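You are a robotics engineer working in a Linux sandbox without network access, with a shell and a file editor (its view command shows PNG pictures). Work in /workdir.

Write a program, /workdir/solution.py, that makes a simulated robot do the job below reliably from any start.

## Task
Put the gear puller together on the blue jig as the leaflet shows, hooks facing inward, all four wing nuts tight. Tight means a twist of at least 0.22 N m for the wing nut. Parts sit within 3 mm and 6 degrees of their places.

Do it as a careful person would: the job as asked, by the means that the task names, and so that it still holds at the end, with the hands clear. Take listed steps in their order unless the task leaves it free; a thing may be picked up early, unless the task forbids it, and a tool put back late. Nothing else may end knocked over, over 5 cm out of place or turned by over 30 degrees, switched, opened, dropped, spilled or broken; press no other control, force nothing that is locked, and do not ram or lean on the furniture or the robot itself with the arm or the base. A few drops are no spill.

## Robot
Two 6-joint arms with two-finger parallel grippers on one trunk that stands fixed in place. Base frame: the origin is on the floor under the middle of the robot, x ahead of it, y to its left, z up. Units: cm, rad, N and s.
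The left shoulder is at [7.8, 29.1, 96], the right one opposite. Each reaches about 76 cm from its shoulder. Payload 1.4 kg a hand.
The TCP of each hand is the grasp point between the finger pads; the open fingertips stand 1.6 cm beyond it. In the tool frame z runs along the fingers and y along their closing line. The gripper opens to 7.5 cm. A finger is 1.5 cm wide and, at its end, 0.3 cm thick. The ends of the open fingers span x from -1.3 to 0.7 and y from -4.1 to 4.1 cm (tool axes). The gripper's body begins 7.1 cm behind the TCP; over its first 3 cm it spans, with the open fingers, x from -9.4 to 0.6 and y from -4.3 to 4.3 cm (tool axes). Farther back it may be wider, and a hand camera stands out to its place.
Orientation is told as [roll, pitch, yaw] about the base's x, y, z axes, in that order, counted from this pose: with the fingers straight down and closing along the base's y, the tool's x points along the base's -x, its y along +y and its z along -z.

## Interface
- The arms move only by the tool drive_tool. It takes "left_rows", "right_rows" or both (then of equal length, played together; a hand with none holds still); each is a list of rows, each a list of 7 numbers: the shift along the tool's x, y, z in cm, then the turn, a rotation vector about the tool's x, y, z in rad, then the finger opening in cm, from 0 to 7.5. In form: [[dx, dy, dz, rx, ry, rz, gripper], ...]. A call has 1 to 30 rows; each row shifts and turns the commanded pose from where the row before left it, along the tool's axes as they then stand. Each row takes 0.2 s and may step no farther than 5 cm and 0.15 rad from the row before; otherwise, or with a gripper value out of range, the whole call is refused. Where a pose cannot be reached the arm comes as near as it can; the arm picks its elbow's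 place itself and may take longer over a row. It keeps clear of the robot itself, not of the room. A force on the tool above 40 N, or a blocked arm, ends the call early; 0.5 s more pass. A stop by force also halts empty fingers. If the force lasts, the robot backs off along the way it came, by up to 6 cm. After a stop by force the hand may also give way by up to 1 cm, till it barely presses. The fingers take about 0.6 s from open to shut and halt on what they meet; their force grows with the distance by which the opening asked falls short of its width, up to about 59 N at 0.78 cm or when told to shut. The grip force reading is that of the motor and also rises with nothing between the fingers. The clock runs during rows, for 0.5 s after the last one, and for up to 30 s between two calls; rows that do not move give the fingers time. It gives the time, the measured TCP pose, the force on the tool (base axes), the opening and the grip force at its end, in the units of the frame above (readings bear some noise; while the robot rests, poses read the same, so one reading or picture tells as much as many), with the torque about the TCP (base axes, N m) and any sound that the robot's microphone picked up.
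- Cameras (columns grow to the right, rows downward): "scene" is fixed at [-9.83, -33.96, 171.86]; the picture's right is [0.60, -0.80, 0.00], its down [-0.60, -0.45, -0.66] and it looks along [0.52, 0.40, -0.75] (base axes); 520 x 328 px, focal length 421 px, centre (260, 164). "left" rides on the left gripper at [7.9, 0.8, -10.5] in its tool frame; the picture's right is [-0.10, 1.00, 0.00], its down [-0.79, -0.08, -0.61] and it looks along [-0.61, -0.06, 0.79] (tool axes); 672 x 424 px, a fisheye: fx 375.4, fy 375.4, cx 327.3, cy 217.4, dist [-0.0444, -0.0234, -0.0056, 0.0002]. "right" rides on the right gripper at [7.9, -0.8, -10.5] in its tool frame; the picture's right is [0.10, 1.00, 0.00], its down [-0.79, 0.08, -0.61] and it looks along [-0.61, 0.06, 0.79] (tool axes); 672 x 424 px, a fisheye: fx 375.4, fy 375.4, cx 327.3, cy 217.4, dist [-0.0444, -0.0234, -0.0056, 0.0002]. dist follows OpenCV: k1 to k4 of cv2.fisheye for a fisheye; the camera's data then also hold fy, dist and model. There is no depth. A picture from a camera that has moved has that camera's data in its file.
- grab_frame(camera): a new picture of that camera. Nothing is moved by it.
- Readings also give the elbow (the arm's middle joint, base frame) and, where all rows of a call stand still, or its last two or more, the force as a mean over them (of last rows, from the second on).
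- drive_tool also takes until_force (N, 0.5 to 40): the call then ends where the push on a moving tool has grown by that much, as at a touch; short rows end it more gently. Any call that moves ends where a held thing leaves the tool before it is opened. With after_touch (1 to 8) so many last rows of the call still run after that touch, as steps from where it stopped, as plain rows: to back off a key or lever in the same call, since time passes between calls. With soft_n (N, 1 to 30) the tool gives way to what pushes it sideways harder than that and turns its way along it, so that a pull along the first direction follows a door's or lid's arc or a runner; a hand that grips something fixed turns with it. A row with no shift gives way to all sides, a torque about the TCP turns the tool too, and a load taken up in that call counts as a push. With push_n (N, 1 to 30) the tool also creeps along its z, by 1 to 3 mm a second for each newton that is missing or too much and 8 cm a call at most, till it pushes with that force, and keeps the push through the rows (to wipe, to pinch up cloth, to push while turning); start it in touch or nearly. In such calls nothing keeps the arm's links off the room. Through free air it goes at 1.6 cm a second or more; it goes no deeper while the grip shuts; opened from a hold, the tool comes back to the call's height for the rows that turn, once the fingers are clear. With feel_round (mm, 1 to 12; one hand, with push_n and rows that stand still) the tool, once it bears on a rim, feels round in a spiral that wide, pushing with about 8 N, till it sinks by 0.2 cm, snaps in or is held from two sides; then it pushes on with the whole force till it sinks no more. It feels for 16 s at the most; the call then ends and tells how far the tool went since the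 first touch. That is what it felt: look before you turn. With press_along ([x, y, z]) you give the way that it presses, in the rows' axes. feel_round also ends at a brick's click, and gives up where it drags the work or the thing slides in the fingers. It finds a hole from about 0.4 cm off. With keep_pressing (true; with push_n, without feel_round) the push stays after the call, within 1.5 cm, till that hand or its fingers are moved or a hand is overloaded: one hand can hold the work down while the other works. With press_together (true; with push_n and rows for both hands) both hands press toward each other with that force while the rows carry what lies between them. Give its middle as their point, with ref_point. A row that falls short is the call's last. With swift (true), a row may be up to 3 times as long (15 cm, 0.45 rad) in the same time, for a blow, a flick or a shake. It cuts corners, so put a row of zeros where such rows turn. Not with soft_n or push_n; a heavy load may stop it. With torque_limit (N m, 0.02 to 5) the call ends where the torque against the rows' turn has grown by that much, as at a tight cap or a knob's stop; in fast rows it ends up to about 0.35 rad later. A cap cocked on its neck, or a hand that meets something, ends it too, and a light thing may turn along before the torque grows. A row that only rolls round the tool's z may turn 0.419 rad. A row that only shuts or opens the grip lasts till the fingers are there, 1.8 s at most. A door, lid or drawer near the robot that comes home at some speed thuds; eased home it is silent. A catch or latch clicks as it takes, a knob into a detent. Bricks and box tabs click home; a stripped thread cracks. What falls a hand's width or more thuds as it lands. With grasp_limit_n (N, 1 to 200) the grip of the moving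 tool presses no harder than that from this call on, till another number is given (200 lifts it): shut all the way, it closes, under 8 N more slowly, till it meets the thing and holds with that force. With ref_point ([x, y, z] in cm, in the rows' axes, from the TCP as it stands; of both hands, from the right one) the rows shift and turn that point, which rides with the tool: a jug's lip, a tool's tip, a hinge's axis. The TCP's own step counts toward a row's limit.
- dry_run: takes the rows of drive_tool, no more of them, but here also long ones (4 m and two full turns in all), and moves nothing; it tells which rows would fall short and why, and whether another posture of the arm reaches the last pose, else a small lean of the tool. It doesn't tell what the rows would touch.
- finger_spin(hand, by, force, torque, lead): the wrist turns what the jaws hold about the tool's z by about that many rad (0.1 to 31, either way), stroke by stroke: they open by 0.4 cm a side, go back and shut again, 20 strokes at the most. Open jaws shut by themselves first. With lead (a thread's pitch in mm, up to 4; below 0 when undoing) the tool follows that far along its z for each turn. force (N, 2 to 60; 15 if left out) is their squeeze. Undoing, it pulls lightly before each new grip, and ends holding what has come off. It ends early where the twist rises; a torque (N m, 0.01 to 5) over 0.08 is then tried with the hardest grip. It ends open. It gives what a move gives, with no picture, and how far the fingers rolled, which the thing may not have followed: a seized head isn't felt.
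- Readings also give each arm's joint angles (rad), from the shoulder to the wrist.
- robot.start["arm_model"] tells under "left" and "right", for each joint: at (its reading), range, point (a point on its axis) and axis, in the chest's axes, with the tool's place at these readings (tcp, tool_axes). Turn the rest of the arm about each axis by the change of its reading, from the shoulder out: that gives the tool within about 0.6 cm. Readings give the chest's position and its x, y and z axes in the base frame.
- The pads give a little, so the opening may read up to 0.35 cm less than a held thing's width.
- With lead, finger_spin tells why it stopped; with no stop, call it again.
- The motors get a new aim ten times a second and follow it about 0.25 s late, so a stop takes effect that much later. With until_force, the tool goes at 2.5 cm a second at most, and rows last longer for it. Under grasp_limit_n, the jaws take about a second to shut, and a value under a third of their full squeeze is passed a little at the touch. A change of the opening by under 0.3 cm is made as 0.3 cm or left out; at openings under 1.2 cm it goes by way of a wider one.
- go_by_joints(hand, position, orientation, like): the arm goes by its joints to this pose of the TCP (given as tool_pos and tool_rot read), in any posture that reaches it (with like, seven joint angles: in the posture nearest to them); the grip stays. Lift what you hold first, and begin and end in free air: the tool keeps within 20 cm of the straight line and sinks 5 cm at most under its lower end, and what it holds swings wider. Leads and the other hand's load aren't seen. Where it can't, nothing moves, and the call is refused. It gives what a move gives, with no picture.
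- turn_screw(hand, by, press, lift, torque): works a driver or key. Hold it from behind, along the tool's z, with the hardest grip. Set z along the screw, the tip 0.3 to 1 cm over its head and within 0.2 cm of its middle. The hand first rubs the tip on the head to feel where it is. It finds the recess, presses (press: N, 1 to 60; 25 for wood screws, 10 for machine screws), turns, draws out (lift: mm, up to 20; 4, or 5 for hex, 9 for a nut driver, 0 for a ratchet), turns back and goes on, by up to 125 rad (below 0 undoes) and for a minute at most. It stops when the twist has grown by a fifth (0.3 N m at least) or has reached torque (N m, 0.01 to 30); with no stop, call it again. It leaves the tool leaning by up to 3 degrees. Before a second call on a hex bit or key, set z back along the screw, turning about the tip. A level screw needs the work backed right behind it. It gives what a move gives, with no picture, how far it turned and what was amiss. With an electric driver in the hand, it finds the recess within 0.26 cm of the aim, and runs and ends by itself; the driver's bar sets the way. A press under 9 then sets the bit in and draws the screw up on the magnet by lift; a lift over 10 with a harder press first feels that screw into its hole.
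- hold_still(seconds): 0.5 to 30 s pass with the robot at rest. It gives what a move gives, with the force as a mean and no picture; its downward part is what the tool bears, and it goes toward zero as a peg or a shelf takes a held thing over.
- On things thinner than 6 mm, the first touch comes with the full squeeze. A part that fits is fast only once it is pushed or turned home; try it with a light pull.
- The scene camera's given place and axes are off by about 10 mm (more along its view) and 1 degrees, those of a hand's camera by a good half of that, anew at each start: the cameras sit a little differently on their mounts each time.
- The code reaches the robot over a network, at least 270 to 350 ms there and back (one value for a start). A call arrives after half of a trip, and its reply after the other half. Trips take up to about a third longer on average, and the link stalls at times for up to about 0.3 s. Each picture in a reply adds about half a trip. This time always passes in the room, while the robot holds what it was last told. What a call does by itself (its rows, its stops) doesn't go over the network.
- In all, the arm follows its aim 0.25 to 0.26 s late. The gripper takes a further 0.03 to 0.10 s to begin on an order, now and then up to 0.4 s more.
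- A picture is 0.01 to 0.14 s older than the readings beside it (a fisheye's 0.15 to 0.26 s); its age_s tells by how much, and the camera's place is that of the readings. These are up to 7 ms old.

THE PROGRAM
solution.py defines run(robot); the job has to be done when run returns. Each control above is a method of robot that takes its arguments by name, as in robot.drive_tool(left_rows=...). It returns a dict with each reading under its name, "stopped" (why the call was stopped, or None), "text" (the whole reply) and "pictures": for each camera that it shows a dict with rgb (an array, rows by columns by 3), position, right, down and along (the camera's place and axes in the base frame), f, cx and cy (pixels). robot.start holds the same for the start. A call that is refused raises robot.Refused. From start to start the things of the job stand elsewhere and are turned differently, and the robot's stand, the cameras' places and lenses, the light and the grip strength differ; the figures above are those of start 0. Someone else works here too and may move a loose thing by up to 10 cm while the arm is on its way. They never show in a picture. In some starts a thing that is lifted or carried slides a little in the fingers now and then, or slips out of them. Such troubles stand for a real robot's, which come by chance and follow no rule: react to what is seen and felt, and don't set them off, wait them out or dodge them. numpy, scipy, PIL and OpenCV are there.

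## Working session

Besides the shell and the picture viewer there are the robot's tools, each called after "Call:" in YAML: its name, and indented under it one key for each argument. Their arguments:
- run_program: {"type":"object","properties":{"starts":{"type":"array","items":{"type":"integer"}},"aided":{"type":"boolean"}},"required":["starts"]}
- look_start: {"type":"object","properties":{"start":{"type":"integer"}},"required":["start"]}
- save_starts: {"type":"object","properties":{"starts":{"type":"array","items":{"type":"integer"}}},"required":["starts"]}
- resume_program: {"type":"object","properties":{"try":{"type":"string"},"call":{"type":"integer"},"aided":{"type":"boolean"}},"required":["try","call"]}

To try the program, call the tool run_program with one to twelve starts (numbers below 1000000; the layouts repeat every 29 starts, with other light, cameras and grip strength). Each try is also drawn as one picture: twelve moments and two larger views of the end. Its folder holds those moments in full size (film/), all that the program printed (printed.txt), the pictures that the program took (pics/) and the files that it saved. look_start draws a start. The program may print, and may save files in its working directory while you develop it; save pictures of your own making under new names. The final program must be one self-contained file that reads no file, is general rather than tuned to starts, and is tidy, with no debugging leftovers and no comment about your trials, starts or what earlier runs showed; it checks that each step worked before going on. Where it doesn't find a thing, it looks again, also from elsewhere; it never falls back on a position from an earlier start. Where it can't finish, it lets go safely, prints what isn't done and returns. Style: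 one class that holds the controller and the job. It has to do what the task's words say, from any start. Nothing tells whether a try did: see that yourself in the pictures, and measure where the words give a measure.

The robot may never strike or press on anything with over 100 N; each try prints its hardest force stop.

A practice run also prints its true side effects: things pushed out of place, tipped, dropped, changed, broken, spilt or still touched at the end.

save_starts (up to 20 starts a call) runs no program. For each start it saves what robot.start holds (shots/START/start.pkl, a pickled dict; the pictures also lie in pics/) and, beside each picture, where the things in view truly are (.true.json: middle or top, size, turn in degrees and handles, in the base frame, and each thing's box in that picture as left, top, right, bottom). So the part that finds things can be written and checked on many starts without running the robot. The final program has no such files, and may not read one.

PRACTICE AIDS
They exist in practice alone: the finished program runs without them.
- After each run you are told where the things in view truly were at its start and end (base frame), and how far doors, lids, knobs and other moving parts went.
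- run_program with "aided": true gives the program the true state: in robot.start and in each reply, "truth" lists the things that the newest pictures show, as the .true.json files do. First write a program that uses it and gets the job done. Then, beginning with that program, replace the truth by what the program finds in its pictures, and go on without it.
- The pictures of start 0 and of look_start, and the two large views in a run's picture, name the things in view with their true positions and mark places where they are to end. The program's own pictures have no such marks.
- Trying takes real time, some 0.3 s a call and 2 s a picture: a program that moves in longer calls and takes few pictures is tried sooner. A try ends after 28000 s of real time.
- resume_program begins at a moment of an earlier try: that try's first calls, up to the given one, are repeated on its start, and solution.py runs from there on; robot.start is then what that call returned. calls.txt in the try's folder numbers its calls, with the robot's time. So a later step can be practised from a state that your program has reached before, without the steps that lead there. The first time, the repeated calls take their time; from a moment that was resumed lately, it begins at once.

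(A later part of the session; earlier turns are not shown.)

```bash
cd /workdir; cat src/f_plan.py src/g_job.py src/h_place.py src/i_nut.py
```

```text
    # ------------------------------------------------------------ planning

    def strain(self, arm, tools):
        """What it costs an arm to stand with its tool at poses; infinite where it can't."""
        joints = postures(arm, tools, 0.1)
        tilt = np.arcsin(np.clip(-tools[..., 2, 0], -1, 1))
        cost = (4 * (tilt - 0.1) ** 2 + 0.1 * joints[..., 5] ** 2 + 3 * np.maximum(STRAIGHT + 0.6 - joints[..., 2], 0)
                + 5 * np.maximum(joints[..., 0] - 1, 0))
        return np.where(np.isnan(cost) | (tools[..., 2, 2] > -0.55), np.inf, cost)

    def crowding(self, tools, widths, cloud, spare):
        """What the want of room costs the hand at poses, with its fingers opened wider by spare."""
        _, first, back = np.unique(np.c_[tools.reshape(-1, 16), widths].round(3) + 0, axis=0, return_index=True, return_inverse=True)
        tools, widths = tools[first], widths[first]
        points = hand_points(tools, widths + spare)
        surfaces = self.box_gap(points, HAND[:, 3])
        cost = np.where(surfaces < 0, np.inf, 2 * np.maximum(1.2 - self.box_gap(points[:, HAND[:, 3] > 0], HAND[HAND[:, 3] > 0, 3]), 0))
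        cloud = cloud[cloud[:, 2] > points[surfaces >= 0, :, 2].min(initial=100) - 0.5]
        apart = cKDTree(thin(tools[:, :3, 3], 1.5)).query(cloud)[0]
        cloud = np.vstack([np.zeros(3), cloud[apart < 4], thin(cloud[(apart >= 4) & (apart < 17)], 0.6)])
        for k in np.array_split(np.flatnonzero(surfaces >= 0), len(tools) // 50 + 1):
            room = hand_gap((cloud - tools[k, None, :3, 3]) @ tools[k, :3, :3], widths[k, None], widths[k, None] + spare).min(1, initial=1)
            cost[k] += np.where(room < 0.02, np.inf, 6 * np.maximum(0.45 - room, 0))
        return cost[back.ravel()]

    def hold_costs(self, part, poses, lift, spare):
        """For each pose of a part, each arm and each grip: what it costs to hold it there and straight above."""
        grips = grips_of(part.kind)
        tools = np.array(poses)[:, None] @ grips.tools
        costs = np.stack([np.maximum(self.strain(arm, tools), self.strain(arm, frame(Z * lift) @ tools)) for arm in self.arms], 1)
        which, k = np.nonzero(np.isfinite(costs).any(1))
        if len(k):
            costs[which, :, k] += self.crowding(tools[which, k], grips.widths[k], self.surroundings([part]), spare)[:, None]
        return costs

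    def seat_goals(self, part, seat):
        """The poses in which a part may be let go on its seat, and their costs for each arm and grip."""
        shorts = (0.3, 0.5, 0.7) if part.kind == 'washer' else (seat.drop,) if part.kind == 'nut' else (0, 0.25)
        goals = [Item(pose=self.jig.pose @ seat.pose @ alike, seat=seat, short=short) for short in shorts for alike in KINDS[part.kind].alike]
        costs = self.hold_costs(part, [frame(Z * goal.short) @ goal.pose for goal in goals], seat.drop + 0.6, 0.7)
        return goals, costs + np.array([2 * (goal.short - shorts[0]) for goal in goals])[:, None, None]

    def rests(self, part, axes):
        """Free, level places on the table and boards for a part turned so, and what their tightness costs."""
        free = self.top & (ndimage.maximum_filter(self.heights, 3) == ndimage.minimum_filter(self.heights, 3))
        free &= ~inside(self.jig.pose, np.add(JIG_SIZE, 1))
        free[cell_of(self.surroundings([part] + self.fixtures))] = False
        room = ndimage.distance_transform_edt(free) * CELL
        points = (thin(part.shape.cloud, 0.7) - KINDS[part.kind].middle) @ axes.T
        places = CELLS[::6, ::6][room[::6, ::6] > 1.5]
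        room = room[cell_of(places[:, None] + points[:, :2])].min(1)
        places, room = places[room > 1.1], room[room > 1.1]
        poses = np.tile(frame(axes=axes) @ frame(np.negative(KINDS[part.kind].middle)), (len(places), 1, 1))
        poses[:, :2, 3] += places
        poses[:, 2, 3] = self.heights[cell_of(places)] - (part.shape.cloud @ axes[2]).min()
        return poses, 0.6 * np.maximum(4 - room, 0)

    def rest_goals(self, part, leans, before, after=None):
        """The best free places for a part, given the costs of each arm and grip on the way there and on from there."""
        grips, ranked = grips_of(part.kind), []
        period = 2 * np.pi / max(len([alike for alike in KINDS[part.kind].alike if alike[2, 2] > 0]), 1)
        for lean, price in leans:
            tools = frame(-Z * (part.shape.cloud @ lean[2]).min(), lean) @ grips.tools
            usable = ((hand_points(tools, grips.widths + 1)[..., 2] - HAND[:, 3]).min(1) > 0) & (tools[:, 2, 2] < -0.55)
            k = np.flatnonzero(usable & np.isfinite(before if after is None else np.minimum(before, after)).any(0))
            for yaw in np.arange(0, period if abs(lean[2, 2]) > 0.999 else 2 * np.pi, np.pi / 6) if len(k) else ():
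                poses, tight = self.rests(part, turn(Z * yaw) @ lean)
                for pose, cost in zip(poses, tight + price):
                    ranked.append((cost, pose, k))
        chance = np.random.default_rng(0)
        ranked = [ranked[k] for k in chance.permutation(len(ranked))[:700]]
        for number, (cost, pose, k) in enumerate(ranked):
            strain = np.array([self.strain(arm, pose @ grips.tools[k]) for arm in self.arms])
            onward = 0 if after is None else min((0.5 * strain + after[:, k]).min(), 40)
            ranked[number] = (cost + (before[:, k] + 0.5 * strain).min() + onward, cost, pose)
        ranked = sorted((entry for entry in ranked if np.isfinite(entry[0])), key=lambda entry: entry[0])[:6]
        goals = [Item(pose=pose, seat=None) for _, _, pose in ranked]
        if not goals:
            return [], np.full((0, *before.shape), np.inf)
        costs = 0.5 * self.hold_costs(part, [goal.pose for goal in goals], 2, 1.0)
        onward = 0 if after is None else np.minimum((costs + after).min((1, 2)), 40)
        return goals, costs + (onward + np.array([cost for _, cost, _ in ranked]))[:, None, None]

    def best_move(self, part, before, goals, costs):
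        total, grips = before + costs, grips_of(part.kind)
        if not np.isfinite(total).any():
            return Item(cost=np.inf)
        goal, arm, k = np.unravel_index(total.argmin(), total.shape)
        return Item(part=part, arm=self.arms[arm], tool=grips.tools[k], width=grips.widths[k], cost=total.min(), **vars(goals[goal]))

    def plan(self, part, goals, costs, direct=True):
        """The next move of a part on its way to one of the goals: there, or to a place where it is gripped anew."""
        kind, grips = KINDS[part.kind], grips_of(part.kind)
        own = grips.costs + part.failures * np.random.default_rng(part.failures).uniform(0, 1, len(grips.costs))
        before = own + 0.5 * self.hold_costs(part, [part.pose], 2, 1.2)[0]
        moves = [self.best_move(part, before, goals, costs) if direct else Item(cost=np.inf)]
        if moves[0].cost > DETOUR + 3 and np.isfinite(before).any():
            rest = max(kind.rests, key=lambda rest: rest[2] @ part.pose[2, :3])
            after = own + costs.min(0)
            if kind.topple and rest is not STANDING:
                leans = [(turn(unit(rotvec(rest)) * kind.topple * share), 4 * share) for share in (0.3, 0.65, 1)]
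                moves.append(self.best_move(part, before, *self.rest_goals(part, leans, before)))
                after = own + self.rest_goals(part, leans, own + np.zeros((2, 1)))[1].min(0, initial=np.inf)
            if len(moves) < 2 or np.isinf(moves[1].cost):
                moves.append(self.best_move(part, before, *self.rest_goals(part, [(rest, 0)], before, after)))
            moves[-1].cost += DETOUR
        return min(moves, key=lambda move: move.cost)

    def in_the_way(self, seats, margin):
        """The loose parts that lie over or near seats."""
        tree = cKDTree(np.vstack([carry(self.jig.pose @ seat.pose, KINDS[seat.kind].shape.cloud)[:, :2] for seat in seats]))
        return [part for part in self.parts if part.seat is None and tree.query(carry(part.pose, part.shape.cloud)[:, :2])[0].min() < margin]

    def suits(self, part, seat):
        """Whether a part is free to go on a seat: a jaw has to lie on the right side for it."""
        return part.seat is None and part.kind == seat.kind and (part.kind != 'jaw' or part.pose[2, 2] * seat.pose[2, 2] > 0)

    def aside(self, part):
        seat = next(seat for seat in self.seats + [None] if seat is None or seat.part is None and self.suits(part, seat))
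        if seat is None:
            raise Failed('a jaw lies on its wrong side')
        return self.plan(part, *self.seat_goals(part, seat), direct=False)

    def next_move(self, seat):
        """The next move toward filling a seat: what lies in the way is cleared first."""
        blocking = self.in_the_way([seat], 1.0)
        for part in sorted(self.in_the_way([other for other in self.seats if other.part is None], 1.6), key=lambda part: -KINDS[part.kind].mass):
            if (part.kind != seat.kind or part in blocking[1:]) and np.isfinite((move := self.aside(part)).cost):
                return move
        parts = [part for part in blocking if self.suits(part, seat)] or [part for part in self.parts if self.suits(part, seat)]
        if not parts:
            raise Failed(f'no {seat.kind} is at hand')
        goals, costs = self.seat_goals(parts[0], seat)
        moves = []
        for part in sorted(parts, key=lambda part: np.linalg.norm(part.pose[:3, 3] - goals[0].pose[:3, 3]) + 30 * (part.pose[2, 2] < 0.5)):
            if not moves or min(move.cost for move in moves) > 3:
                moves.append(self.plan(part, goals, costs))
        best = min(moves, key=lambda move: move.cost)
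        if np.isfinite(best.cost) and np.isfinite(costs).any():
            return best
        places = np.array([part.pose[:3, 3] for part in parts] + [goals[0].pose[:3, 3]])
        for other in self.parts:
            if other.seat is None and other not in parts and cKDTree(places).query(carry(other.pose, other.shape.cloud))[0].min() < 6:
                if np.isfinite((move := self.aside(other)).cost):
                    return move
        raise Failed(f'no way was found to bring a {seat.kind} to its place')

    # ------------------------------------------------------------ taking

    def neighbours(self, view, part, pose):
        """The things that may hide a part."""
        things = [(other.shape, self.pose_in(view, other)) for other in self.fixtures + self.parts if other is not part]
        return [(shape, at) for shape, at in things if np.linalg.norm(at[:2, 3] - pose[:2, 3]) < shape.radius + part.shape.radius + 5]

    def refit(self, view, part, spread, reach=0, turns=(0,)):
        """Fits a lying part to a view, starting from where it is thought to be."""
        others, fits = self.neighbours(view, part, part.pose), []
        pivot = frame(carry(part.pose, KINDS[part.kind].middle))
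        for angle in turns:
            pose = pivot @ level(0, 0, 0, angle) @ inverse(pivot) @ part.pose
            for shift in [shift for _, shift in slide(view, [(part.shape, pose)], reach, others, 3)] if reach else [np.eye(4)]:
                shift = frame(ground(view, pixels_of(view, pivot[:3, 3] + shift[:3, 3]), pivot[2, 3]) - pivot[:3, 3])
                fit = settle(view, [(part.shape, shift @ pose)], shift @ pivot, np.array(spread), others)
                fit.pose = fit.motion @ shift @ pose
                fits.append(fit)
        return max(fits, key=lambda fit: fit.match, default=Item(match=0.0))

    def held_fit(self, view, part, spread=(0.15, 0.05, 0.15, 0.03, 0.08, 0.05)):
        """Fits the part in the fingers to a view."""
        whole = Item(**{**vars(view), 'usable': view.whole})
        fit = settle(whole, [(part.shape, view.tool @ part.grip)], view.tool @ frame(Z), np.array(spread), view.fingers)
        fit.grip = inverse(view.tool) @ fit.motion @ view.tool @ part.grip
        return fit

    def take(self, part, plan):
        arm, grip = plan.arm, plan.grip
        opening = grip.width + 1.6
        pose = part.pose @ grip.tool
        self.travel(arm, solve(arm, frame(Z) @ pose @ frame(-4.5 * Z), 0.02), opening)
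        view = self.look(arm)
        wobble = 0.2 if part.kind == 'yoke' else 0.01
        fit = self.refit(view, part, (0.3, 0.3, 0.15, wobble, wobble, 0.1), 50, (0, -0.15, 0.15))
        self.note('refit', part.kind, round(fit.match, 2), gap(part.pose, fit.pose))
        part.pose = fit.pose
        pose = part.pose @ grip.tool
        self.line(arm, pose @ frame(-3 * Z))
        self.reach(arm, pose @ frame(-3 * Z), within=(0.15, 0.15, 0.4, 0.03, 0.03, 0.03), tries=2)
        self.line(arm, pose)
        self.note('reach', self.reach(arm, pose, within=(0.12, 0.12, 0.12, 0.03, 0.03, 0.03)), gap(pose, self.tool(arm)))
        self.set_grip(arm, 0, 12 if part.kind == 'washer' else 200)
        off = gap(pose, self.tool(arm))
        self.note('shut', self.opening(arm), self.now[arm.name + '_finger_force'], off)
        part.grip = inverse(grip.tool @ nudge(off * (1, 0, 1, 0, 1, 0)))
        arm.held = part
        here = self.tool(arm)
        self.line(arm, frame(1.5 * Z) @ here, pace=0.7, rest=0)
        self.line(arm, frame(2.5 * Z) @ here @ frame(-2 * Z))
        fit = self.held_fit(self.look(arm), part)
        self.note('held', round(fit.match, 2), gap(part.grip, fit.grip), self.opening(arm))
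        part.grip = fit.grip

    # ------------------------------------------------------------ placing

    def miss(self, arm, goal):
        """How far the held part is from a pose: shift and turn in the base's axes."""
        pose = self.tool(arm) @ arm.held.grip
        return np.r_[pose[:3, 3] - goal[:3, 3], rotvec(pose[:3, :3] @ goal[:3, :3].T)]

    def bearing(self, arm, joints, point, push):
        """The aim at which a point on the tool bears down with a force, but for friction."""
        return self.slack(arm, joints) - jacobian(arm, joints, point)[2] * push / 100 / STIFFNESS

    def tap(self, arm, pose, push=3.0, lift=0.25):
        """Lifts the held part a little, aims it with the wrist and lowers it onto a pose with the shoulder."""
        stance, shoulder, used = self.stance(arm), np.eye(6)[1], [1, 3, 4, 5]
        slope = jacobian(arm, stance, pose[:3, 3])
        step = np.zeros(6)
        step[used] = np.linalg.solve(slope[[0, 1, 2, 5]][:, used], -self.miss(arm, pose)[[0, 1, 2, 5]])
        friction, rest = self.friction(arm, stance), self.slack(arm, stance + step)
        pull = friction * np.clip(step / 0.002, -1, 1) * (0, 0, 0, 1, 1, 1)
        raised = rest + shoulder * (lift / slope[2, 1] - friction[1])
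        down = self.bearing(arm, stance + step, pose[:3, 3], push) + shoulder * friction[1]
        self.drive(arm, [raised - step * (1 - shoulder)] * 2 + [raised + pull] * 2
                   + [(rest + shoulder * friction[1] + down + pull) / 2, down, down])

    def shake(self, arm, count, width=0.02):
        """Offsets of the aim that circle the wrist just beyond its friction, and end in the middle."""
        angles = np.arange(count) * np.pi / 3
        ways = np.c_[np.zeros((count, 3)), np.cos(angles), np.sin(angles), np.sin(0.75 * angles)]
        return np.vstack([ways * (arm.friction + width), np.zeros(6)])

    def sink(self, arm, depth, push=4.0, width=0.015):
        """Slides the held part straight down, shaking it so that it doesn't jam."""
        tool, stance = self.tool(arm), self.stance(arm)
        count = int(np.clip(depth / 0.25, 6, 18))
        stops = [solve(arm, frame(-Z * depth * min((k + 1) / (count - 2), 1)) @ tool, 0.0) for k in range(count + 1)]
        if any(stop is None for stop in stops):
            raise Failed('a pose is out of reach')
        point = (tool @ arm.held.grip)[:3, 3]
        pull = self.friction(arm, stance) * np.sign(stops[-1] - stance) * (0, 1, 1, 0, 0, 0)
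        self.drive(arm, [self.bearing(arm, stop, point, push) + pull for stop in stops] + self.shake(arm, count, width))

    def sight(self, arm, seat):
        """Looks at the held part and the jig together; gives the seat's pose as this view has it."""
        view, part = self.look(arm), arm.held
        held, jig = self.held_fit(view, part, (0.08, 0.04, 0.08, 0.02, 0.04, 0.04)), self.jig_fit(view, 0.2)
        self.note('sight', held.match, jig and jig.match, gap(part.grip, held.grip), jig and (jig.motion @ seat - seat)[:3, 3])
        part.grip = held.grip
        return jig.motion @ seat if jig else seat

    def insert(self, arm, seat, drop, short=0.0):
        """Finds the hole by tapping, and slides the held part home."""
        part, chance = arm.held, np.random.default_rng(0)
        self.travel(arm, solve(arm, frame(Z * (drop + 3)) @ seat @ inverse(part.grip), 0.02))
        goal = seat
        for attempt in range(24):
            if attempt % 4 == 0:
                self.line(arm, frame(Z * (drop + 0.8)) @ goal @ inverse(part.grip))
                goal = self.sight(arm, seat)
                self.reach(arm, frame(Z * (drop + 0.35)) @ goal @ inverse(part.grip), part.grip[:3, 3], (0.15, 0.15, 0.2, 0.015, 0.015, 0.02), 3)
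                self.note('aimed', self.miss(arm, goal))
            self.tap(arm, frame(np.r_[chance.normal(0, min(0.015 * attempt, 0.12), 2), drop]) @ goal)
            self.note('tap', self.miss(arm, goal))
            if self.miss(arm, goal)[2] > drop - 0.35:
                self.drive(arm, arm.aim + self.shake(arm, 9))
                self.note('shaken', self.miss(arm, goal))
            if self.miss(arm, goal)[2] < drop - 0.35:
                for _ in range(3):
                    self.sink(arm, max(self.miss(arm, goal)[2] - short, 0))
                    self.note('sunk', self.miss(arm, goal))
                    if self.miss(arm, goal)[2] < short + 0.2:
                        return True
                return False
        return False

    def release(self, arm, opening):
        part, arm.held = arm.held, None
        part.pose = self.tool(arm) @ part.grip
        self.set_grip(arm, opening)
        self.line(arm, frame(Z * 3) @ self.tool(arm), learn=False)

    # ------------------------------------------------------------ screwing

    def twist(self, arm, angle, push=4.0, step=0.12, **options):
        """Turns the held nut clockwise about the upright through its middle, bearing down on it."""
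        tool, stance = self.tool(arm), self.stance(arm)
        middle, count = (tool @ arm.held.grip)[:3, 3], int(abs(angle) / step) + 1
        stops = [solve(arm, level(*middle - Z * PITCH * part / (2 * np.pi), -part) @ frame(-middle) @ tool, 0.01)
                 for part in angle * np.arange(1, count + 1) / count]
        stops = [stop for stop in stops if stop is not None]
        ways = np.clip(np.diff(stops, axis=0, prepend=[stance]) / 0.003, -1, 1)
        ways[:, 1] = np.maximum(ways[:, 1], 0) + 0.3 * np.minimum(ways[:, 1], 0)
        aims = [self.bearing(arm, stop, middle, push) + self.friction(arm, stop) * way for stop, way in zip(stops, ways)]
        return self.drive(arm, aims + aims[-1:], **options)

    def find_nut(self, view, part, seat):
        """Fits a nut on its bolt to a view: it can only be turned and stand higher or lower."""
        jig = self.jig_fit(view, 0.2)
        seat = jig.motion @ seat if jig else seat
        others, fits = self.neighbours(view, part, seat), []
        for yaw, rise in product(np.arange(12) * np.pi / 12, (0.1, 0.4, 0.7)):
            pose = seat @ level(0, 0, rise, yaw)
            fit = settle(view, [(part.shape, pose)], pose, np.array([0.05, 0.05, 0.2, 0.01, 0.01, 0.15]), others)
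            fit.pose, fit.seat = fit.motion @ pose, seat
            fits.append(fit)
        return max(fits, key=lambda fit: fit.match)
```

```bash
cd /workdir; for f in hooks aid steps e10 data plansim lib show zoom det e9; do echo "#### $f"; cat dev/$f.py; done; ls tmp runs | head -150 | tr '\n' ' '
```

```text
#### hooks


import pickle, time
np.set_printoptions(precision=2, suppress=True, linewidth=200)
class Spy:
    def __init__(s, robot):
        s.r=robot; s.start=robot.start; s.Refused=robot.Refused; s.log=[]; s.n=0; s.job=None; s.last=robot.start
    def __getattr__(s, name):
        f=getattr(s.r,name)
        def call(**k):
            r=f(**k); s.n+=1; s.last=r
            if r.get('stopped') or any('out of reach' in key for key in r): say('!!',s.n,name,r.get('stopped'),[r[t] for t in r if 'out of reach' in t])
            snd=[l for l in r['text'].split('\n') if 'sound' in l or 'hear' in l or 'micro' in l]
            if snd: say('!! sound',s.n,snd)
            return r
        return call
import builtins,sys,traceback
def say(*a):
    with open('log.txt','a') as f: builtins.print(*a,file=f)
def fmt(x):
    if isinstance(x,np.ndarray) and x.shape==(6,): return '[%5.1f %5.1f %5.1f |%5.1f %5.1f %5.1f]'%(*x[:3]*10,*np.degrees(x[3:]))
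    if isinstance(x,np.ndarray) and x.shape==(3,): return '[%5.1f %5.1f %5.1f]'%(*x*10,)
    if isinstance(x,float): return '%.2f'%x
    return str(x)
class Dev(Assembler):
    def note(s,*a):
        say(s.robot.n,*map(fmt,a))
        if s.log and s.log[-1]['kind']=='pic' and 'tag' not in s.log[-1]: s.log[-1]['tag']=a[0]
    def __init__(s, robot):
        spy=Spy(robot); super().__init__(spy); s.log=[]; s.t0=time.time()
    def look(s, arm, *a, **k):
        v=super().look(arm,*a,**k); r=s.robot.last; pic=dict(r['pictures'][arm.name])
        pic['rgb']=cv2.imencode('.png',pic['rgb'])[1]
        v.n=s.robot.n
        s.log.append(dict(kind='pic',n=s.robot.n,h=arm.name,pic=pic,truth=r.get('truth'),t=s.now['time_s'],q=v.joints,aim=arm.aim.copy(),op=v.opening,pose=v.pose.copy(),error=arm.error.copy()))
        return v
    def drive(s, arm, aims, *a, **k):
        q0=s.joints(arm); ok=super().drive(arm,aims,*a,**k)
        s.log.append(dict(kind='move',n=s.robot.n,h=arm.name,q0=q0,aim=arm.aim.copy(),q=s.joints(arm),t=s.now['time_s'],F=s.now[arm.name+'_ft_force'],M=s.now[arm.name+'_moment'],op=s.opening(arm),ff=s.now[arm.name+'_finger_force']))
        return ok
    def save(s):
        st={k:v for k,v in s.robot.start.items()}
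        pickle.dump(dict(start=st,log=s.log),open('log.pkl','wb'))
#### aid

def truth_pose(t):
    c=np.array(t['centre']); yw=np.radians(t['yaw']); n=t['name']
    if n=='link bolt': return 'bolt',(level(*c,yw)@frame(axes=turn(X*np.radians(t['tilt']))))@frame(-2*Z)
    if n=='wing nut': return 'nut',(level(*c,yw)@frame(axes=turn(X*np.radians(t['tilt']))))@frame(-1.1*Z)
    if n=='puller link': return 'link',level(*c,yw)@frame(-.23*Z)
    if n=='brass washer': return 'washer',level(*c,yw)@frame(-.12*Z)
    if n=='puller jaw': return 'jaw',level(*c,yw)@frame(axes=turn(X*np.pi*(t['tilt']>90)))@frame((.635,4.845,0))
    if n=='puller yoke': return 'yoke',level(*c,yw)@frame(axes=turn(X*0.07))@frame((0,2.95,0))
    return None,None
def add_truth(j,T):
    for t in T or ():
        k,p=truth_pose(t)
        if k and not any(q.kind==k and np.linalg.norm(q.pose[:3,3]-p[:3,3])<1.5 for q in j.parts) and sum(q.kind==k for q in j.parts)<dict(jaw=2,yoke=1).get(k,4):
            j.parts.append(Item(kind=k,shape=KINDS[k].shape,pose=p,grip=None,placed=False))
def setup(j,T):
    add_truth(j,T)
    links=[t for t in T if t['name']=='puller link']; link=max(links,key=lambda t:t['centre'][1]); c=link['centre']
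    j.jig.pose=level(c[0]-6.3,c[1]+23.3,75)
    b=level(c[0],c[1],BOARD,np.radians(link['yaw']))@frame((-9.4,-8.7,0))
    j.fixtures.append(Item(kind='rack',shape=board_shape([(.88,22,x,0) for x in (7.2,11.6,-6.2)],.78),pose=b))
    j.boxes+=[(b@frame(-Z),np.array([15.5,12,1])),(j.jig.pose@frame(-Z),np.array([10.6,14.5,1])),(j.jig.pose@frame((19,-4,-1),turn(Y*.3))@frame((2,0,14)),np.array([2,24,14]))]
    for p in j.parts:
        if p.kind=='jaw' and p.pose[2,2]<0:
            b=frame(p.pose[:3,3]*(1,1,0)+Z*BOARD,p.pose[:3,:3]@FLIP[:3,:3])@frame((10.7,-5,0)); j.boxes.append((b@frame(-Z),np.array([15.5,12,1])))
            j.fixtures.append(Item(kind='board',shape=board_shape([(1.7,1.7,4,4.5),(1.7,1.7,12.8,4.4),(1.7,1.7,8.4,-5.5)],1.3),pose=b))
def dump(j,name):
    d=dict(arms=[{k:v for k,v in vars(a).items() if k!='held'} for a in j.arms],held=[j.parts.index(a.held) if a.held else None for a in j.arms],
      fixtures=[f.pose for f in j.fixtures],boxes=j.boxes,parts=[{k:v for k,v in vars(p).items() if k!='shape'} for p in j.parts],n=j.robot.n)
    pickle.dump(d,open(f'state_{name}.pkl','wb')); say('STATE',name,j.robot.n)
def load(robot,path,cls=None):
    """a job as it stood at a dump, for resume_program"""
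    d=pickle.load(open(path,'rb')); j=(cls or Dev).__new__(cls or Dev)
    j.robot=Spy(robot); j.robot.n=d['n']; j.now=robot.start; j.log=[]; j.t0=time.time()
    j.arms=[Item(**a,held=None) for a in d['arms']]
    j.jig=Item(kind='jig',shape=jig_shape(),pose=d['fixtures'][0]); j.seats=seats(); j.sightings=[]; j.boxes=d['boxes']
    shapes=[board_shape([(.88,22,x,0) for x in (7.2,11.6,-6.2)],.78),board_shape([(1.7,1.7,4,4.5),(1.7,1.7,12.8,4.4),(1.7,1.7,8.4,-5.5)],1.3)]
    j.fixtures=[j.jig]+[Item(kind='board',shape=s,pose=p) for s,p in zip(shapes,d['fixtures'][1:])]
    j.parts=[Item(**p,shape=KINDS[p['kind']].shape) for p in d['parts']]
    for a,h in zip(j.arms,d['held']): a.held=None if h is None else j.parts[h]
    return j
#### steps
def step(j,k,last):
    seat=j.seats[k]; S=j.jig.pose@seat.pose
    cands=[p for p in j.parts if p.kind==seat.kind and not p.placed]
    if seat.kind=='jaw': cands=[p for p in cands if p.pose[2,2]*S[2,2]>0]
    if seat.kind=='washer': cands=cands[-1:] if k==11 else cands[:1]
    plans=[(j.plan(p,[S@m for m in KINDS[seat.kind].alike[::3 if seat.kind=='washer' else 1]],seat.drop),p) for p in cands]
    plans=[x for x in plans if x[0]]
    if not plans: say('no plan',k); return None
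    plan,part=min(plans,key=lambda x:x[0].cost); arm=plan.arm
    if last is not None and last is not arm: j.park(last)
    say('===',k,seat.kind,arm.name,fmt(plan.cost),'tilt',fmt(np.degrees(np.arcsin(-(plan.goal@plan.grip.tool)[2,0]))),'release',plan.release,'t',j.now['time_s'])
    j.take(part,plan); dump(j,f'h{k}')
    ok=j.insert(arm,plan.goal,seat.drop,0.45*(seat.kind=='washer'))
    if not ok: say('FAILED'); return None
    j.release(arm,plan.grip.width+0.9); part.placed=True; part.pose=plan.goal
    j.look(arm); j.note('after'); add_truth(j,j.robot.last.get('truth')); dump(j,f'p{k}')
    return arm
#### e10
def run(robot):
    j=Dev(robot)
    try:
        j.find_jig(); say('jig',j.jig.pose[:2,3],heading(j.jig.pose),j.now['time_s'])
        j.boxes.append((j.jig.pose@frame((17,0,-1),turn(Y*.25))@frame((2,0,14)),np.array([2,29,14])))
        for arm in j.arms:
            j.learn_arm(arm); say('learnt',len(j.sightings),j.jig.pose[:2,3],heading(j.jig.pose),j.now['time_s'],time.process_time())
        j.calibrate(True)
        for arm,ys in ((j.arms[1],(-50,-35,-20,-5)),(j.arms[0],(0,15,30,45))):
            done=[]
            for k,y in enumerate(ys):
                for x in (-17,0,16)[::1 if k%2 else -1]:
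                    way=(carry(j.jig.pose,(x,y,0))-arm.foot)*(1,1,0)
                    t=arm.foot*(1,1,0)+unit(way)*np.clip(np.linalg.norm(way),20,56)+Z*PLATE
                    if any(np.linalg.norm(t-d)<8 for d in done): continue
                    q=next(j.viewpoints(arm,t,(30,35,26),(0,),(0.1,-0.1,0.3,-0.3,0.5)),None)
                    if q is None: say('no view',x,y); continue
                    j.travel(arm,q,7.5); j.look(arm); j.log[-1]['tag']='survey'; done.append(t)
        say('done',j.now['time_s'],time.process_time())
    except Exception: say(traceback.format_exc())
    finally:
        j.save(); pickle.dump(([a.error for a in j.arms],j.jig.pose),open('cal.pkl','wb'))
#### data
exec(open('/workdir/dev/lib.py').read())
RUNS={int(r.split('start')[1]):r.split('/')[-1] for r in sorted(glob.glob('/workdir/runs/02[345]_*'))}
def survey(s):
    run=RUNS[s]; d=loadrun(run); j=Assembler(Item(start=d['start'])); A={a.name:a for a in j.arms}
    (j.arms[0].error,j.arms[1].error),j.jig.pose=pickle.load(open(f'/workdir/runs/{run}/cal.pkl','rb'))
    j.note=lambda *a:None
    views=[];T={}
    for e in d['pics']:
        p=dict(e['pic']);p['rgb']=rgb(e); v=j.view_of(A[e['h']],p,e['q'],e['op']); v.raw=p['rgb']; v.tag=e.get('tag'); views.append(v)
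        for t in e['truth'] or (): T[(t['name'],tuple(np.round(np.array(t['centre'])/1.0)))]=t
    return j,views,list(T.values())
def job(s,views=False):
    """a job with the detector's saved findings"""
    if views: j,V,T=survey(s)
    else: j=Assembler(Item(start=pickle.load(open(f'/workdir/shots/{s}/start.pkl','rb')))) if 0 else Assembler(Item(start=loadrun(RUNS[s])['start'])); V=None
    d=pickle.load(open(f'/workdir/tmp/det{s}.pkl','rb')); j.note=lambda *a:None
    for a,e in zip(j.arms,d['errors']): a.error=e
    j.jig.pose=d['fixtures'][0]; j.fixtures[1:]=[Item(kind=k,shape=sh,pose=p) for (k,sh),p in zip(BOARDS.items(),d['fixtures'][1:])]
    j.parts=[Item(kind=k,shape=KINDS[k].shape,pose=p,sway=w,grip=None,seat=None) for k,p,w in d['parts']]
    j.boxes,j.top,j.heights=d['boxes'],d['top'],d['heights']
    for v in V or (): v.pose,v.tool=j.camera(v.arm,v.joints),tool_at(v.arm,v.joints)
    return (j,V) if views else j
#### plansim
exec(open('/workdir/dev/data.py').read())
import os
FULL=os.environ.get('FULL')
def sim(s):
    j=job(s); t=time.time(); out=[]
    for p in j.parts: p.failures=0
    for seat in j.seats:
        for n in range(7):
            try: m=j.next_move(seat)
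            except Failed as e:
                out.append(f'FAIL[{seat.kind}{seat.pose[0,3]:.0f}]')
                for p in j.parts:
                    if j.suits(p,seat):
                        g=grips_of(p.kind); T=p.pose@g.tools; st=np.array([j.strain(a,T) for a in j.arms]); hc=j.hold_costs(p,[p.pose],2,1.2)
                        out.append(f"<{p.pose[:3,3].round(1)} up{p.pose[2,2]:.2f} yaw{np.degrees(heading(p.pose)):.0f} reach{np.isfinite(st).sum(1)} ok{np.isfinite(hc).sum((0,2))} seat{np.isfinite(j.seat_goals(p,seat)[1]).sum((0,2))}>")
                p=next((p for p in j.parts if j.suits(p,seat)),None)
                if p: p.seat=seat; p.pose=j.jig.pose@seat.pose
                seat.part=p or 1; break
            T=m.pose@m.tool; p=m.part
            tag=f"{p.kind[0]}{'' if m.seat else '~'}{m.arm.name[0].upper()}{np.degrees(np.arcsin(-T[2,0])):.0f}"+(f"/{np.degrees(np.arcsin(T[2,1])):.0f}" if abs(T[2,1])>.1 else '')+('H' if m.width==.7 else 'T' if m.width>4 else '')+('^' if p.pose[2,2]<.5 and p.kind!='jaw' else '')+(f"({m.cost:.0f})" if m.cost>5 else '')
            out.append(tag); p.pose=m.pose
            if KINDS[p.kind].topple and p.pose[2,2]>.5: p.pose=level(*p.pose[:2,3],j.heights[cell_of(p.pose[:3,3])],heading(p.pose)) if not m.seat else p.pose
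            if m.seat: p.seat=seat; seat.part=p; break
        else: out.append('LOOP')
    print(s,j.jig.pose[:2,3].round(0),f'{time.time()-t:.0f}s',' '.join(o for o in out if FULL or '(' in o or '<' in o or 'FAIL' in o or '~' in o),flush=True)
if __name__=='__main__':
    t=time.time(); print({k:len(grips_of(k).costs) for k in KINDS},time.time()-t)
    for s in sys.argv[1:]: sim(int(s))
#### lib
import sys,glob,pickle,time
for f in sorted(glob.glob('/workdir/src/[a-y]_*.py')): _src=globals().get('_src','')+open(f).read()
open('/workdir/tmp/_all.py','w').write(_src); exec(compile(_src,'/workdir/tmp/_all.py','exec')); del _src
sys.path.insert(0,'/workdir/dev')
from mont import mont
np.set_printoptions(precision=3,suppress=True,linewidth=200)
def draw(view,things,others=(),s=2,img=None,col=(0,255,0)):
    im=cv2.resize(np.clip(view.raw[:,:,::-1] if hasattr(view,'raw') else view.rgb[:,:,::-1],0,255).astype(np.uint8),None,fx=s,fy=s,interpolation=cv2.INTER_CUBIC) if img is None else img
    for shape,pose in things:
      for u in pixels_of(view,carry(pose,shape.points[outline(view,shape,pose,others)])):
        x,y=np.round((u+0.5)*s-0.5).astype(int); im[y,x]=col
        if s>=3: im[y:y+2,x:x+2]=col
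    return im
def crop(view,im,p,w,h,s):
    u=pixels_of(view,p); x=int(np.clip(u[0]-w/2,0,672-w));y=int(np.clip(u[1]-h/2,0,424-h))
    return cv2.rotate(im[y*s:(y+h)*s,x*s:(x+w)*s],cv2.ROTATE_180)
def loadrun(run):
    d=pickle.load(open(glob.glob(f'/workdir/runs/{run}/log.pkl')[0],'rb'))
    d['pics']=[e for e in d['log'] if e['kind']=='pic']
    return d
def rgb(e): return cv2.imdecode(e['pic']['rgb'],1)
def viewof(e,pose=None):
    p=dict(e['pic']);p['rgb']=rgb(e); v=make_view(p,e['pose'] if pose is None else pose); v.raw=p['rgb']; v.opening=e['op']; v.joints=e['q']; return v
#### show
exec(open('/workdir/dev/lib.py').read())
d=loadrun(sys.argv[1]); L=d['pics']
idx=eval(sys.argv[2]); 
mont([cv2.rotate(rgb(L[i])[:,:,::-1],cv2.ROTATE_180) for i in idx],'/workdir/tmp/a.png',int(sys.argv[3]),float(sys.argv[4]),[f"{i} #{L[i]['n']} {L[i].get('tag','')}" for i in idx])
print(len(L))
#### zoom
exec(open('/workdir/dev/lib.py').read())
d=loadrun(sys.argv[1]); L=d['pics']
idx=eval(sys.argv[2]); w=int(sys.argv[5]) if len(sys.argv)>5 else 200
mont([cv2.rotate(rgb(L[i])[:,:,::-1],cv2.ROTATE_180)[235-w*2//5:235+w*2//5,345-w//2:345+w//2] for i in idx],'/workdir/tmp/a.png',int(sys.argv[3]),float(sys.argv[4]),[f"{i} #{L[i]['n']} {L[i].get('tag','')}" for i in idx])
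print(len(L))
#### det
exec(open('/workdir/dev/data.py').read())
def mosaic(j,V,sc=0.125):
    c=j.jig.pose[:3,3]
    xs,ys=np.arange(c[0]+32,c[0]-28,-sc),np.arange(c[1]+56,c[1]-62,-sc)
    cells=np.stack(np.meshgrid(xs,ys,[75.0],indexing='ij'),-1)[:,:,0]
    im=np.zeros(cells.shape,np.uint8); best=np.full(cells.shape[:2],1e9)
    for v in V:
        at=pixels_of(v,cells); d=np.linalg.norm(cells-v.pose[:3,3],axis=-1)+1e9*(sample(v.usable,at,cv2.INTER_NEAREST)==0)
        d=np.linalg.norm((cells-v.pose[:3,3])[...,:2],axis=-1)+d*0.3
        m=d<best; im[m]=(255*(sample(v.raw,at)[m]/255)**0.75)[:,::-1]; best[m]=d[m]
    px=lambda p:np.round(np.c_[(ys[0]-p[:,1])/sc,(xs[0]-p[:,0])/sc]).astype(int)
    for t in j.fixtures+j.parts:
        col={'bolt':(0,255,0),'nut':(255,0,255),'jaw':(0,255,255),'yoke':(255,255,0)}.get(t.kind,(255,255,255))
        for pr in t.shape.prisms[:1 if t in j.fixtures else 9]:
            cv2.polylines(im,[cv2.convexHull(px(carry(t.pose,pr.corners)).astype(np.int32))],True,col,1)
    b,h=j.boxes[2]; cv2.polylines(im,[px(carry(b,[(-h[0],-h[1],-13),(-h[0],h[1],-13)])).astype(np.int32)],False,(0,0,255),1)
    return im
NAMES={'link bolt':'bolt','wing nut':'nut','puller link':'link','brass washer':'washer','puller jaw':'jaw','puller yoke':'yoke'}
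def run(s,verbose=False):
    j,V,T=survey(s); t=time.time(); notes=[]
    j.note=lambda *a:notes.append(' '.join(map(str,a)))
    for v in V[4:20]:
        f=j.jig_fit(v,0.3)
        if f: j.sightings.append(Item(arm=v.arm,joints=v.joints,camera=inverse(f.pose)@v.pose,doubt=f.doubt+np.diag(np.repeat([0.06,0.002],3)**2)))
    j.sharpen(V); j.chart(V); t1=time.time(); j.find_parts(V); t2=time.time()
    out=f'{s}: t {t1-t:.0f}+{t2-t1:.0f} n{len(j.sightings)} '+notes[0]+' missing '+str({k:j.missing(k) for k in KINDS if j.missing(k)})
    for tr in T:
        k=NAMES.get(tr['name'])
        if k:
            ds=[(np.linalg.norm((carry(p.pose,(p.shape.cloud.min(0)+p.shape.cloud.max(0))/2)-tr['centre'])*(1,1,3)),p) for p in j.parts if p.kind==k]
            d,p=min(ds,key=lambda x:x[0],default=(99,None))
            tilt=p and np.degrees(np.arccos(p.pose[2,2]))
            if d>4.5 or abs(tilt-tr['tilt'])>8: out+=f"\n   ?? {k} {tr['centre']} t{tr['tilt']} d={d:.1f} tilt={tilt}"
    out+='\n   '+' '.join(f"{k}:"+','.join('%.2f'%p.merit for p in j.parts if p.kind==k) for k in KINDS)
    print(out,flush=True)
    if verbose: print('\n'.join(n for n in notes if n.startswith('ident')))
    cv2.imwrite(f'/workdir/tmp/det{s}.png',mosaic(j,V))
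    pickle.dump(dict(errors=[a.error for a in j.arms],fixtures=[f.pose for f in j.fixtures],parts=[(p.kind,p.pose,p.sway) for p in j.parts],boxes=j.boxes,top=j.top,heights=j.heights),open(f'/workdir/tmp/det{s}.pkl','wb'))
    return j,V
if __name__=='__main__':
    cv2.setNumThreads(1)
    for s in sys.argv[1:]: run(int(s),len(sys.argv)<4)
#### e9
def step(j,k,last):
    seat=j.seats[k]; S=j.jig.pose@seat.pose
    cands=[p for p in j.parts if p.kind==seat.kind and not p.placed]
    if seat.kind=='jaw': cands=[p for p in cands if p.pose[2,2]*S[2,2]>0]
    if seat.kind=='washer': cands=cands[-1:] if k==11 else cands[:1]
    plans=[(j.plan(p,[S@m for m in KINDS[seat.kind].alike[::3 if seat.kind=='washer' else 1]],seat.drop),p) for p in cands]
    plans=[x for x in plans if x[0]]
    if not plans: say('no plan',k); return None
    plan,part=min(plans,key=lambda x:x[0].cost); arm=plan.arm
    if last is not None and last is not arm: j.park(last)
    say('===',k,seat.kind,arm.name,fmt(plan.cost),'tilt',fmt(np.degrees(np.arcsin(-(plan.goal@plan.grip.tool)[2,0]))),'release',plan.release,'t',j.now['time_s'])
    j.take(part,plan); dump(j,f'h{k}')
    ok=j.insert(arm,plan.goal,seat.drop,0.45*(seat.kind=='washer'))
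    if not ok: say('FAILED'); return None
    j.release(arm,plan.grip.width+0.9); part.placed=True; part.pose=plan.goal
    j.look(arm); j.note('after'); add_truth(j,j.robot.last.get('truth')); dump(j,f'p{k}')
    return arm
def run(robot):
    j=load(robot,'/workdir/runs/021_start22/state_n3.pkl'); arm=j.arms[1]; part=[p for p in j.parts if p.kind=='nut'][1]
    try:
        seat=j.seats[18]; S=j.jig.pose@seat.pose
        radial=np.arctan2(*(S[:3,3]-arm.foot)[1::-1]); pad=frame((0.12,0,-1.1))
        def tell(tag): 
            j.note(tag,j.miss(arm,S),j.opening(arm),j.now['right_ft_force'],j.now['right_moment'],'lag',np.round((arm.aim-j.joints(arm))*1e3),j.now['time_s'])
        tight=False
        for k in range(22):
            if k%3==0 or part.pose[2,3]-S[2,3]<0.2:
                f=j.find_nut(j.look(arm),part,S); part.pose=f.pose; j.note('nut',f.match,gap(f.seat,f.pose),[(t['centre'],t['yaw']) for t in j.robot.last['truth'] if t['name']=='wing nut' and t['centre'][2]>78])
                rise=gap(f.seat,f.pose)[2]
            else: rise-=PITCH/2
            if rise<0.2: dump(j,f's{k}')
            start=wrap(heading(part.pose)-radial-1.0,np.pi)+1.0; tips=start<0.2 or start>1.85
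            if tips: start=wrap(start+np.pi/2-1.0,np.pi)+1.0
            P=hand_pose(part.pose[:3,3]+Z*(1.6 if tips else 0.7),radial+start,0.1)@pad
            op=5.4 if tips else 3.2
            j.go(arm,[solve(arm,frame(Z*2.3)@P)],grips=op); j.line(arm,P); j.note('at',tips,gap(P,j.tool(arm)))
            j.set_grip(arm,0,25); part.grip=inverse(j.tool(arm))@part.pose; arm.held=part; tell('shut')
            angle=np.pi if start>1.25 else start+1.5
            if rise>0.14: j.twist(arm,angle,2.0,0.14); tell('twisted')
            else:
                for m in range(int(angle/0.15)):
                    j.twist(arm,0.15,2.0,0.06); tell('  step')
                    if abs(j.now['right_moment'][2])>0.7: tight=True; break
            part.pose=j.tool(arm)@part.grip; arm.held=None
            j.set_grip(arm,op); j.line(arm,frame(Z*2.3)@j.tool(arm))
            if tight: break
        f=j.find_nut(j.look(arm),part,S); j.note('nut',f.match,gap(f.seat,f.pose)); dump(j,'n4')
    except Exception: say(traceback.format_exc())
    finally: j.save()
runs: 003_start0 004_start0 005_start0 006_start0 006_start1 007_start0 007_start12 007_start22 007_start5 008_start12 008_start19 008_start4 009_start13 009_start5 010_start12 010_start22 011_start22 012_start22 013_start22 014_start22 015_start22 016_start22 017_start22 018_start22 019_start22 020_start22 021_start22 022_start22 023_start13 023_start19 023_start8 024_start0 024_start1 024_start10 024_start11 024_start12 024_start2 024_start3 024_start4 024_start5 024_start6 024_start7 024_start9 025_start14 025_start15 025_start16 025_start17 025_start18 025_start20 025_start21 025_start23 025_start25 025_start26 025_start27 025_start28 026_start21  tmp: G.pkl _all.py a.png b.png ba.pkl cal_008_start19.pkl cal_008_start4.pkl cal_009_start13.pkl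 cal_009_start5.pkl d1.txt d2.txt det0.pkl det0.png det1.pkl det1.png det10.pkl det10.png det11.pkl det11.png det12.pkl det12.png det13.pkl det13.png det14.pkl det14.png det15.pkl det15.png det16.pkl det16.png det17.pkl det17.png det18.pkl det18.png det19.pkl det19.png det2.pkl det2.png det20.pkl det20.png det21.pkl det21.png det23.pkl det23.png det25.pkl det25.png det26.pkl det26.png det27.pkl det27.png det28.pkl det28.png det3.pkl det3.png det4.pkl det4.png det5.pkl det5.png det6.pkl det6.png det7.pkl det7.png det8.pkl det8.png det9.pkl det9.png o1.txt o2.txt plans.py t.py t1.py t2.py tops.py weak.py 
```

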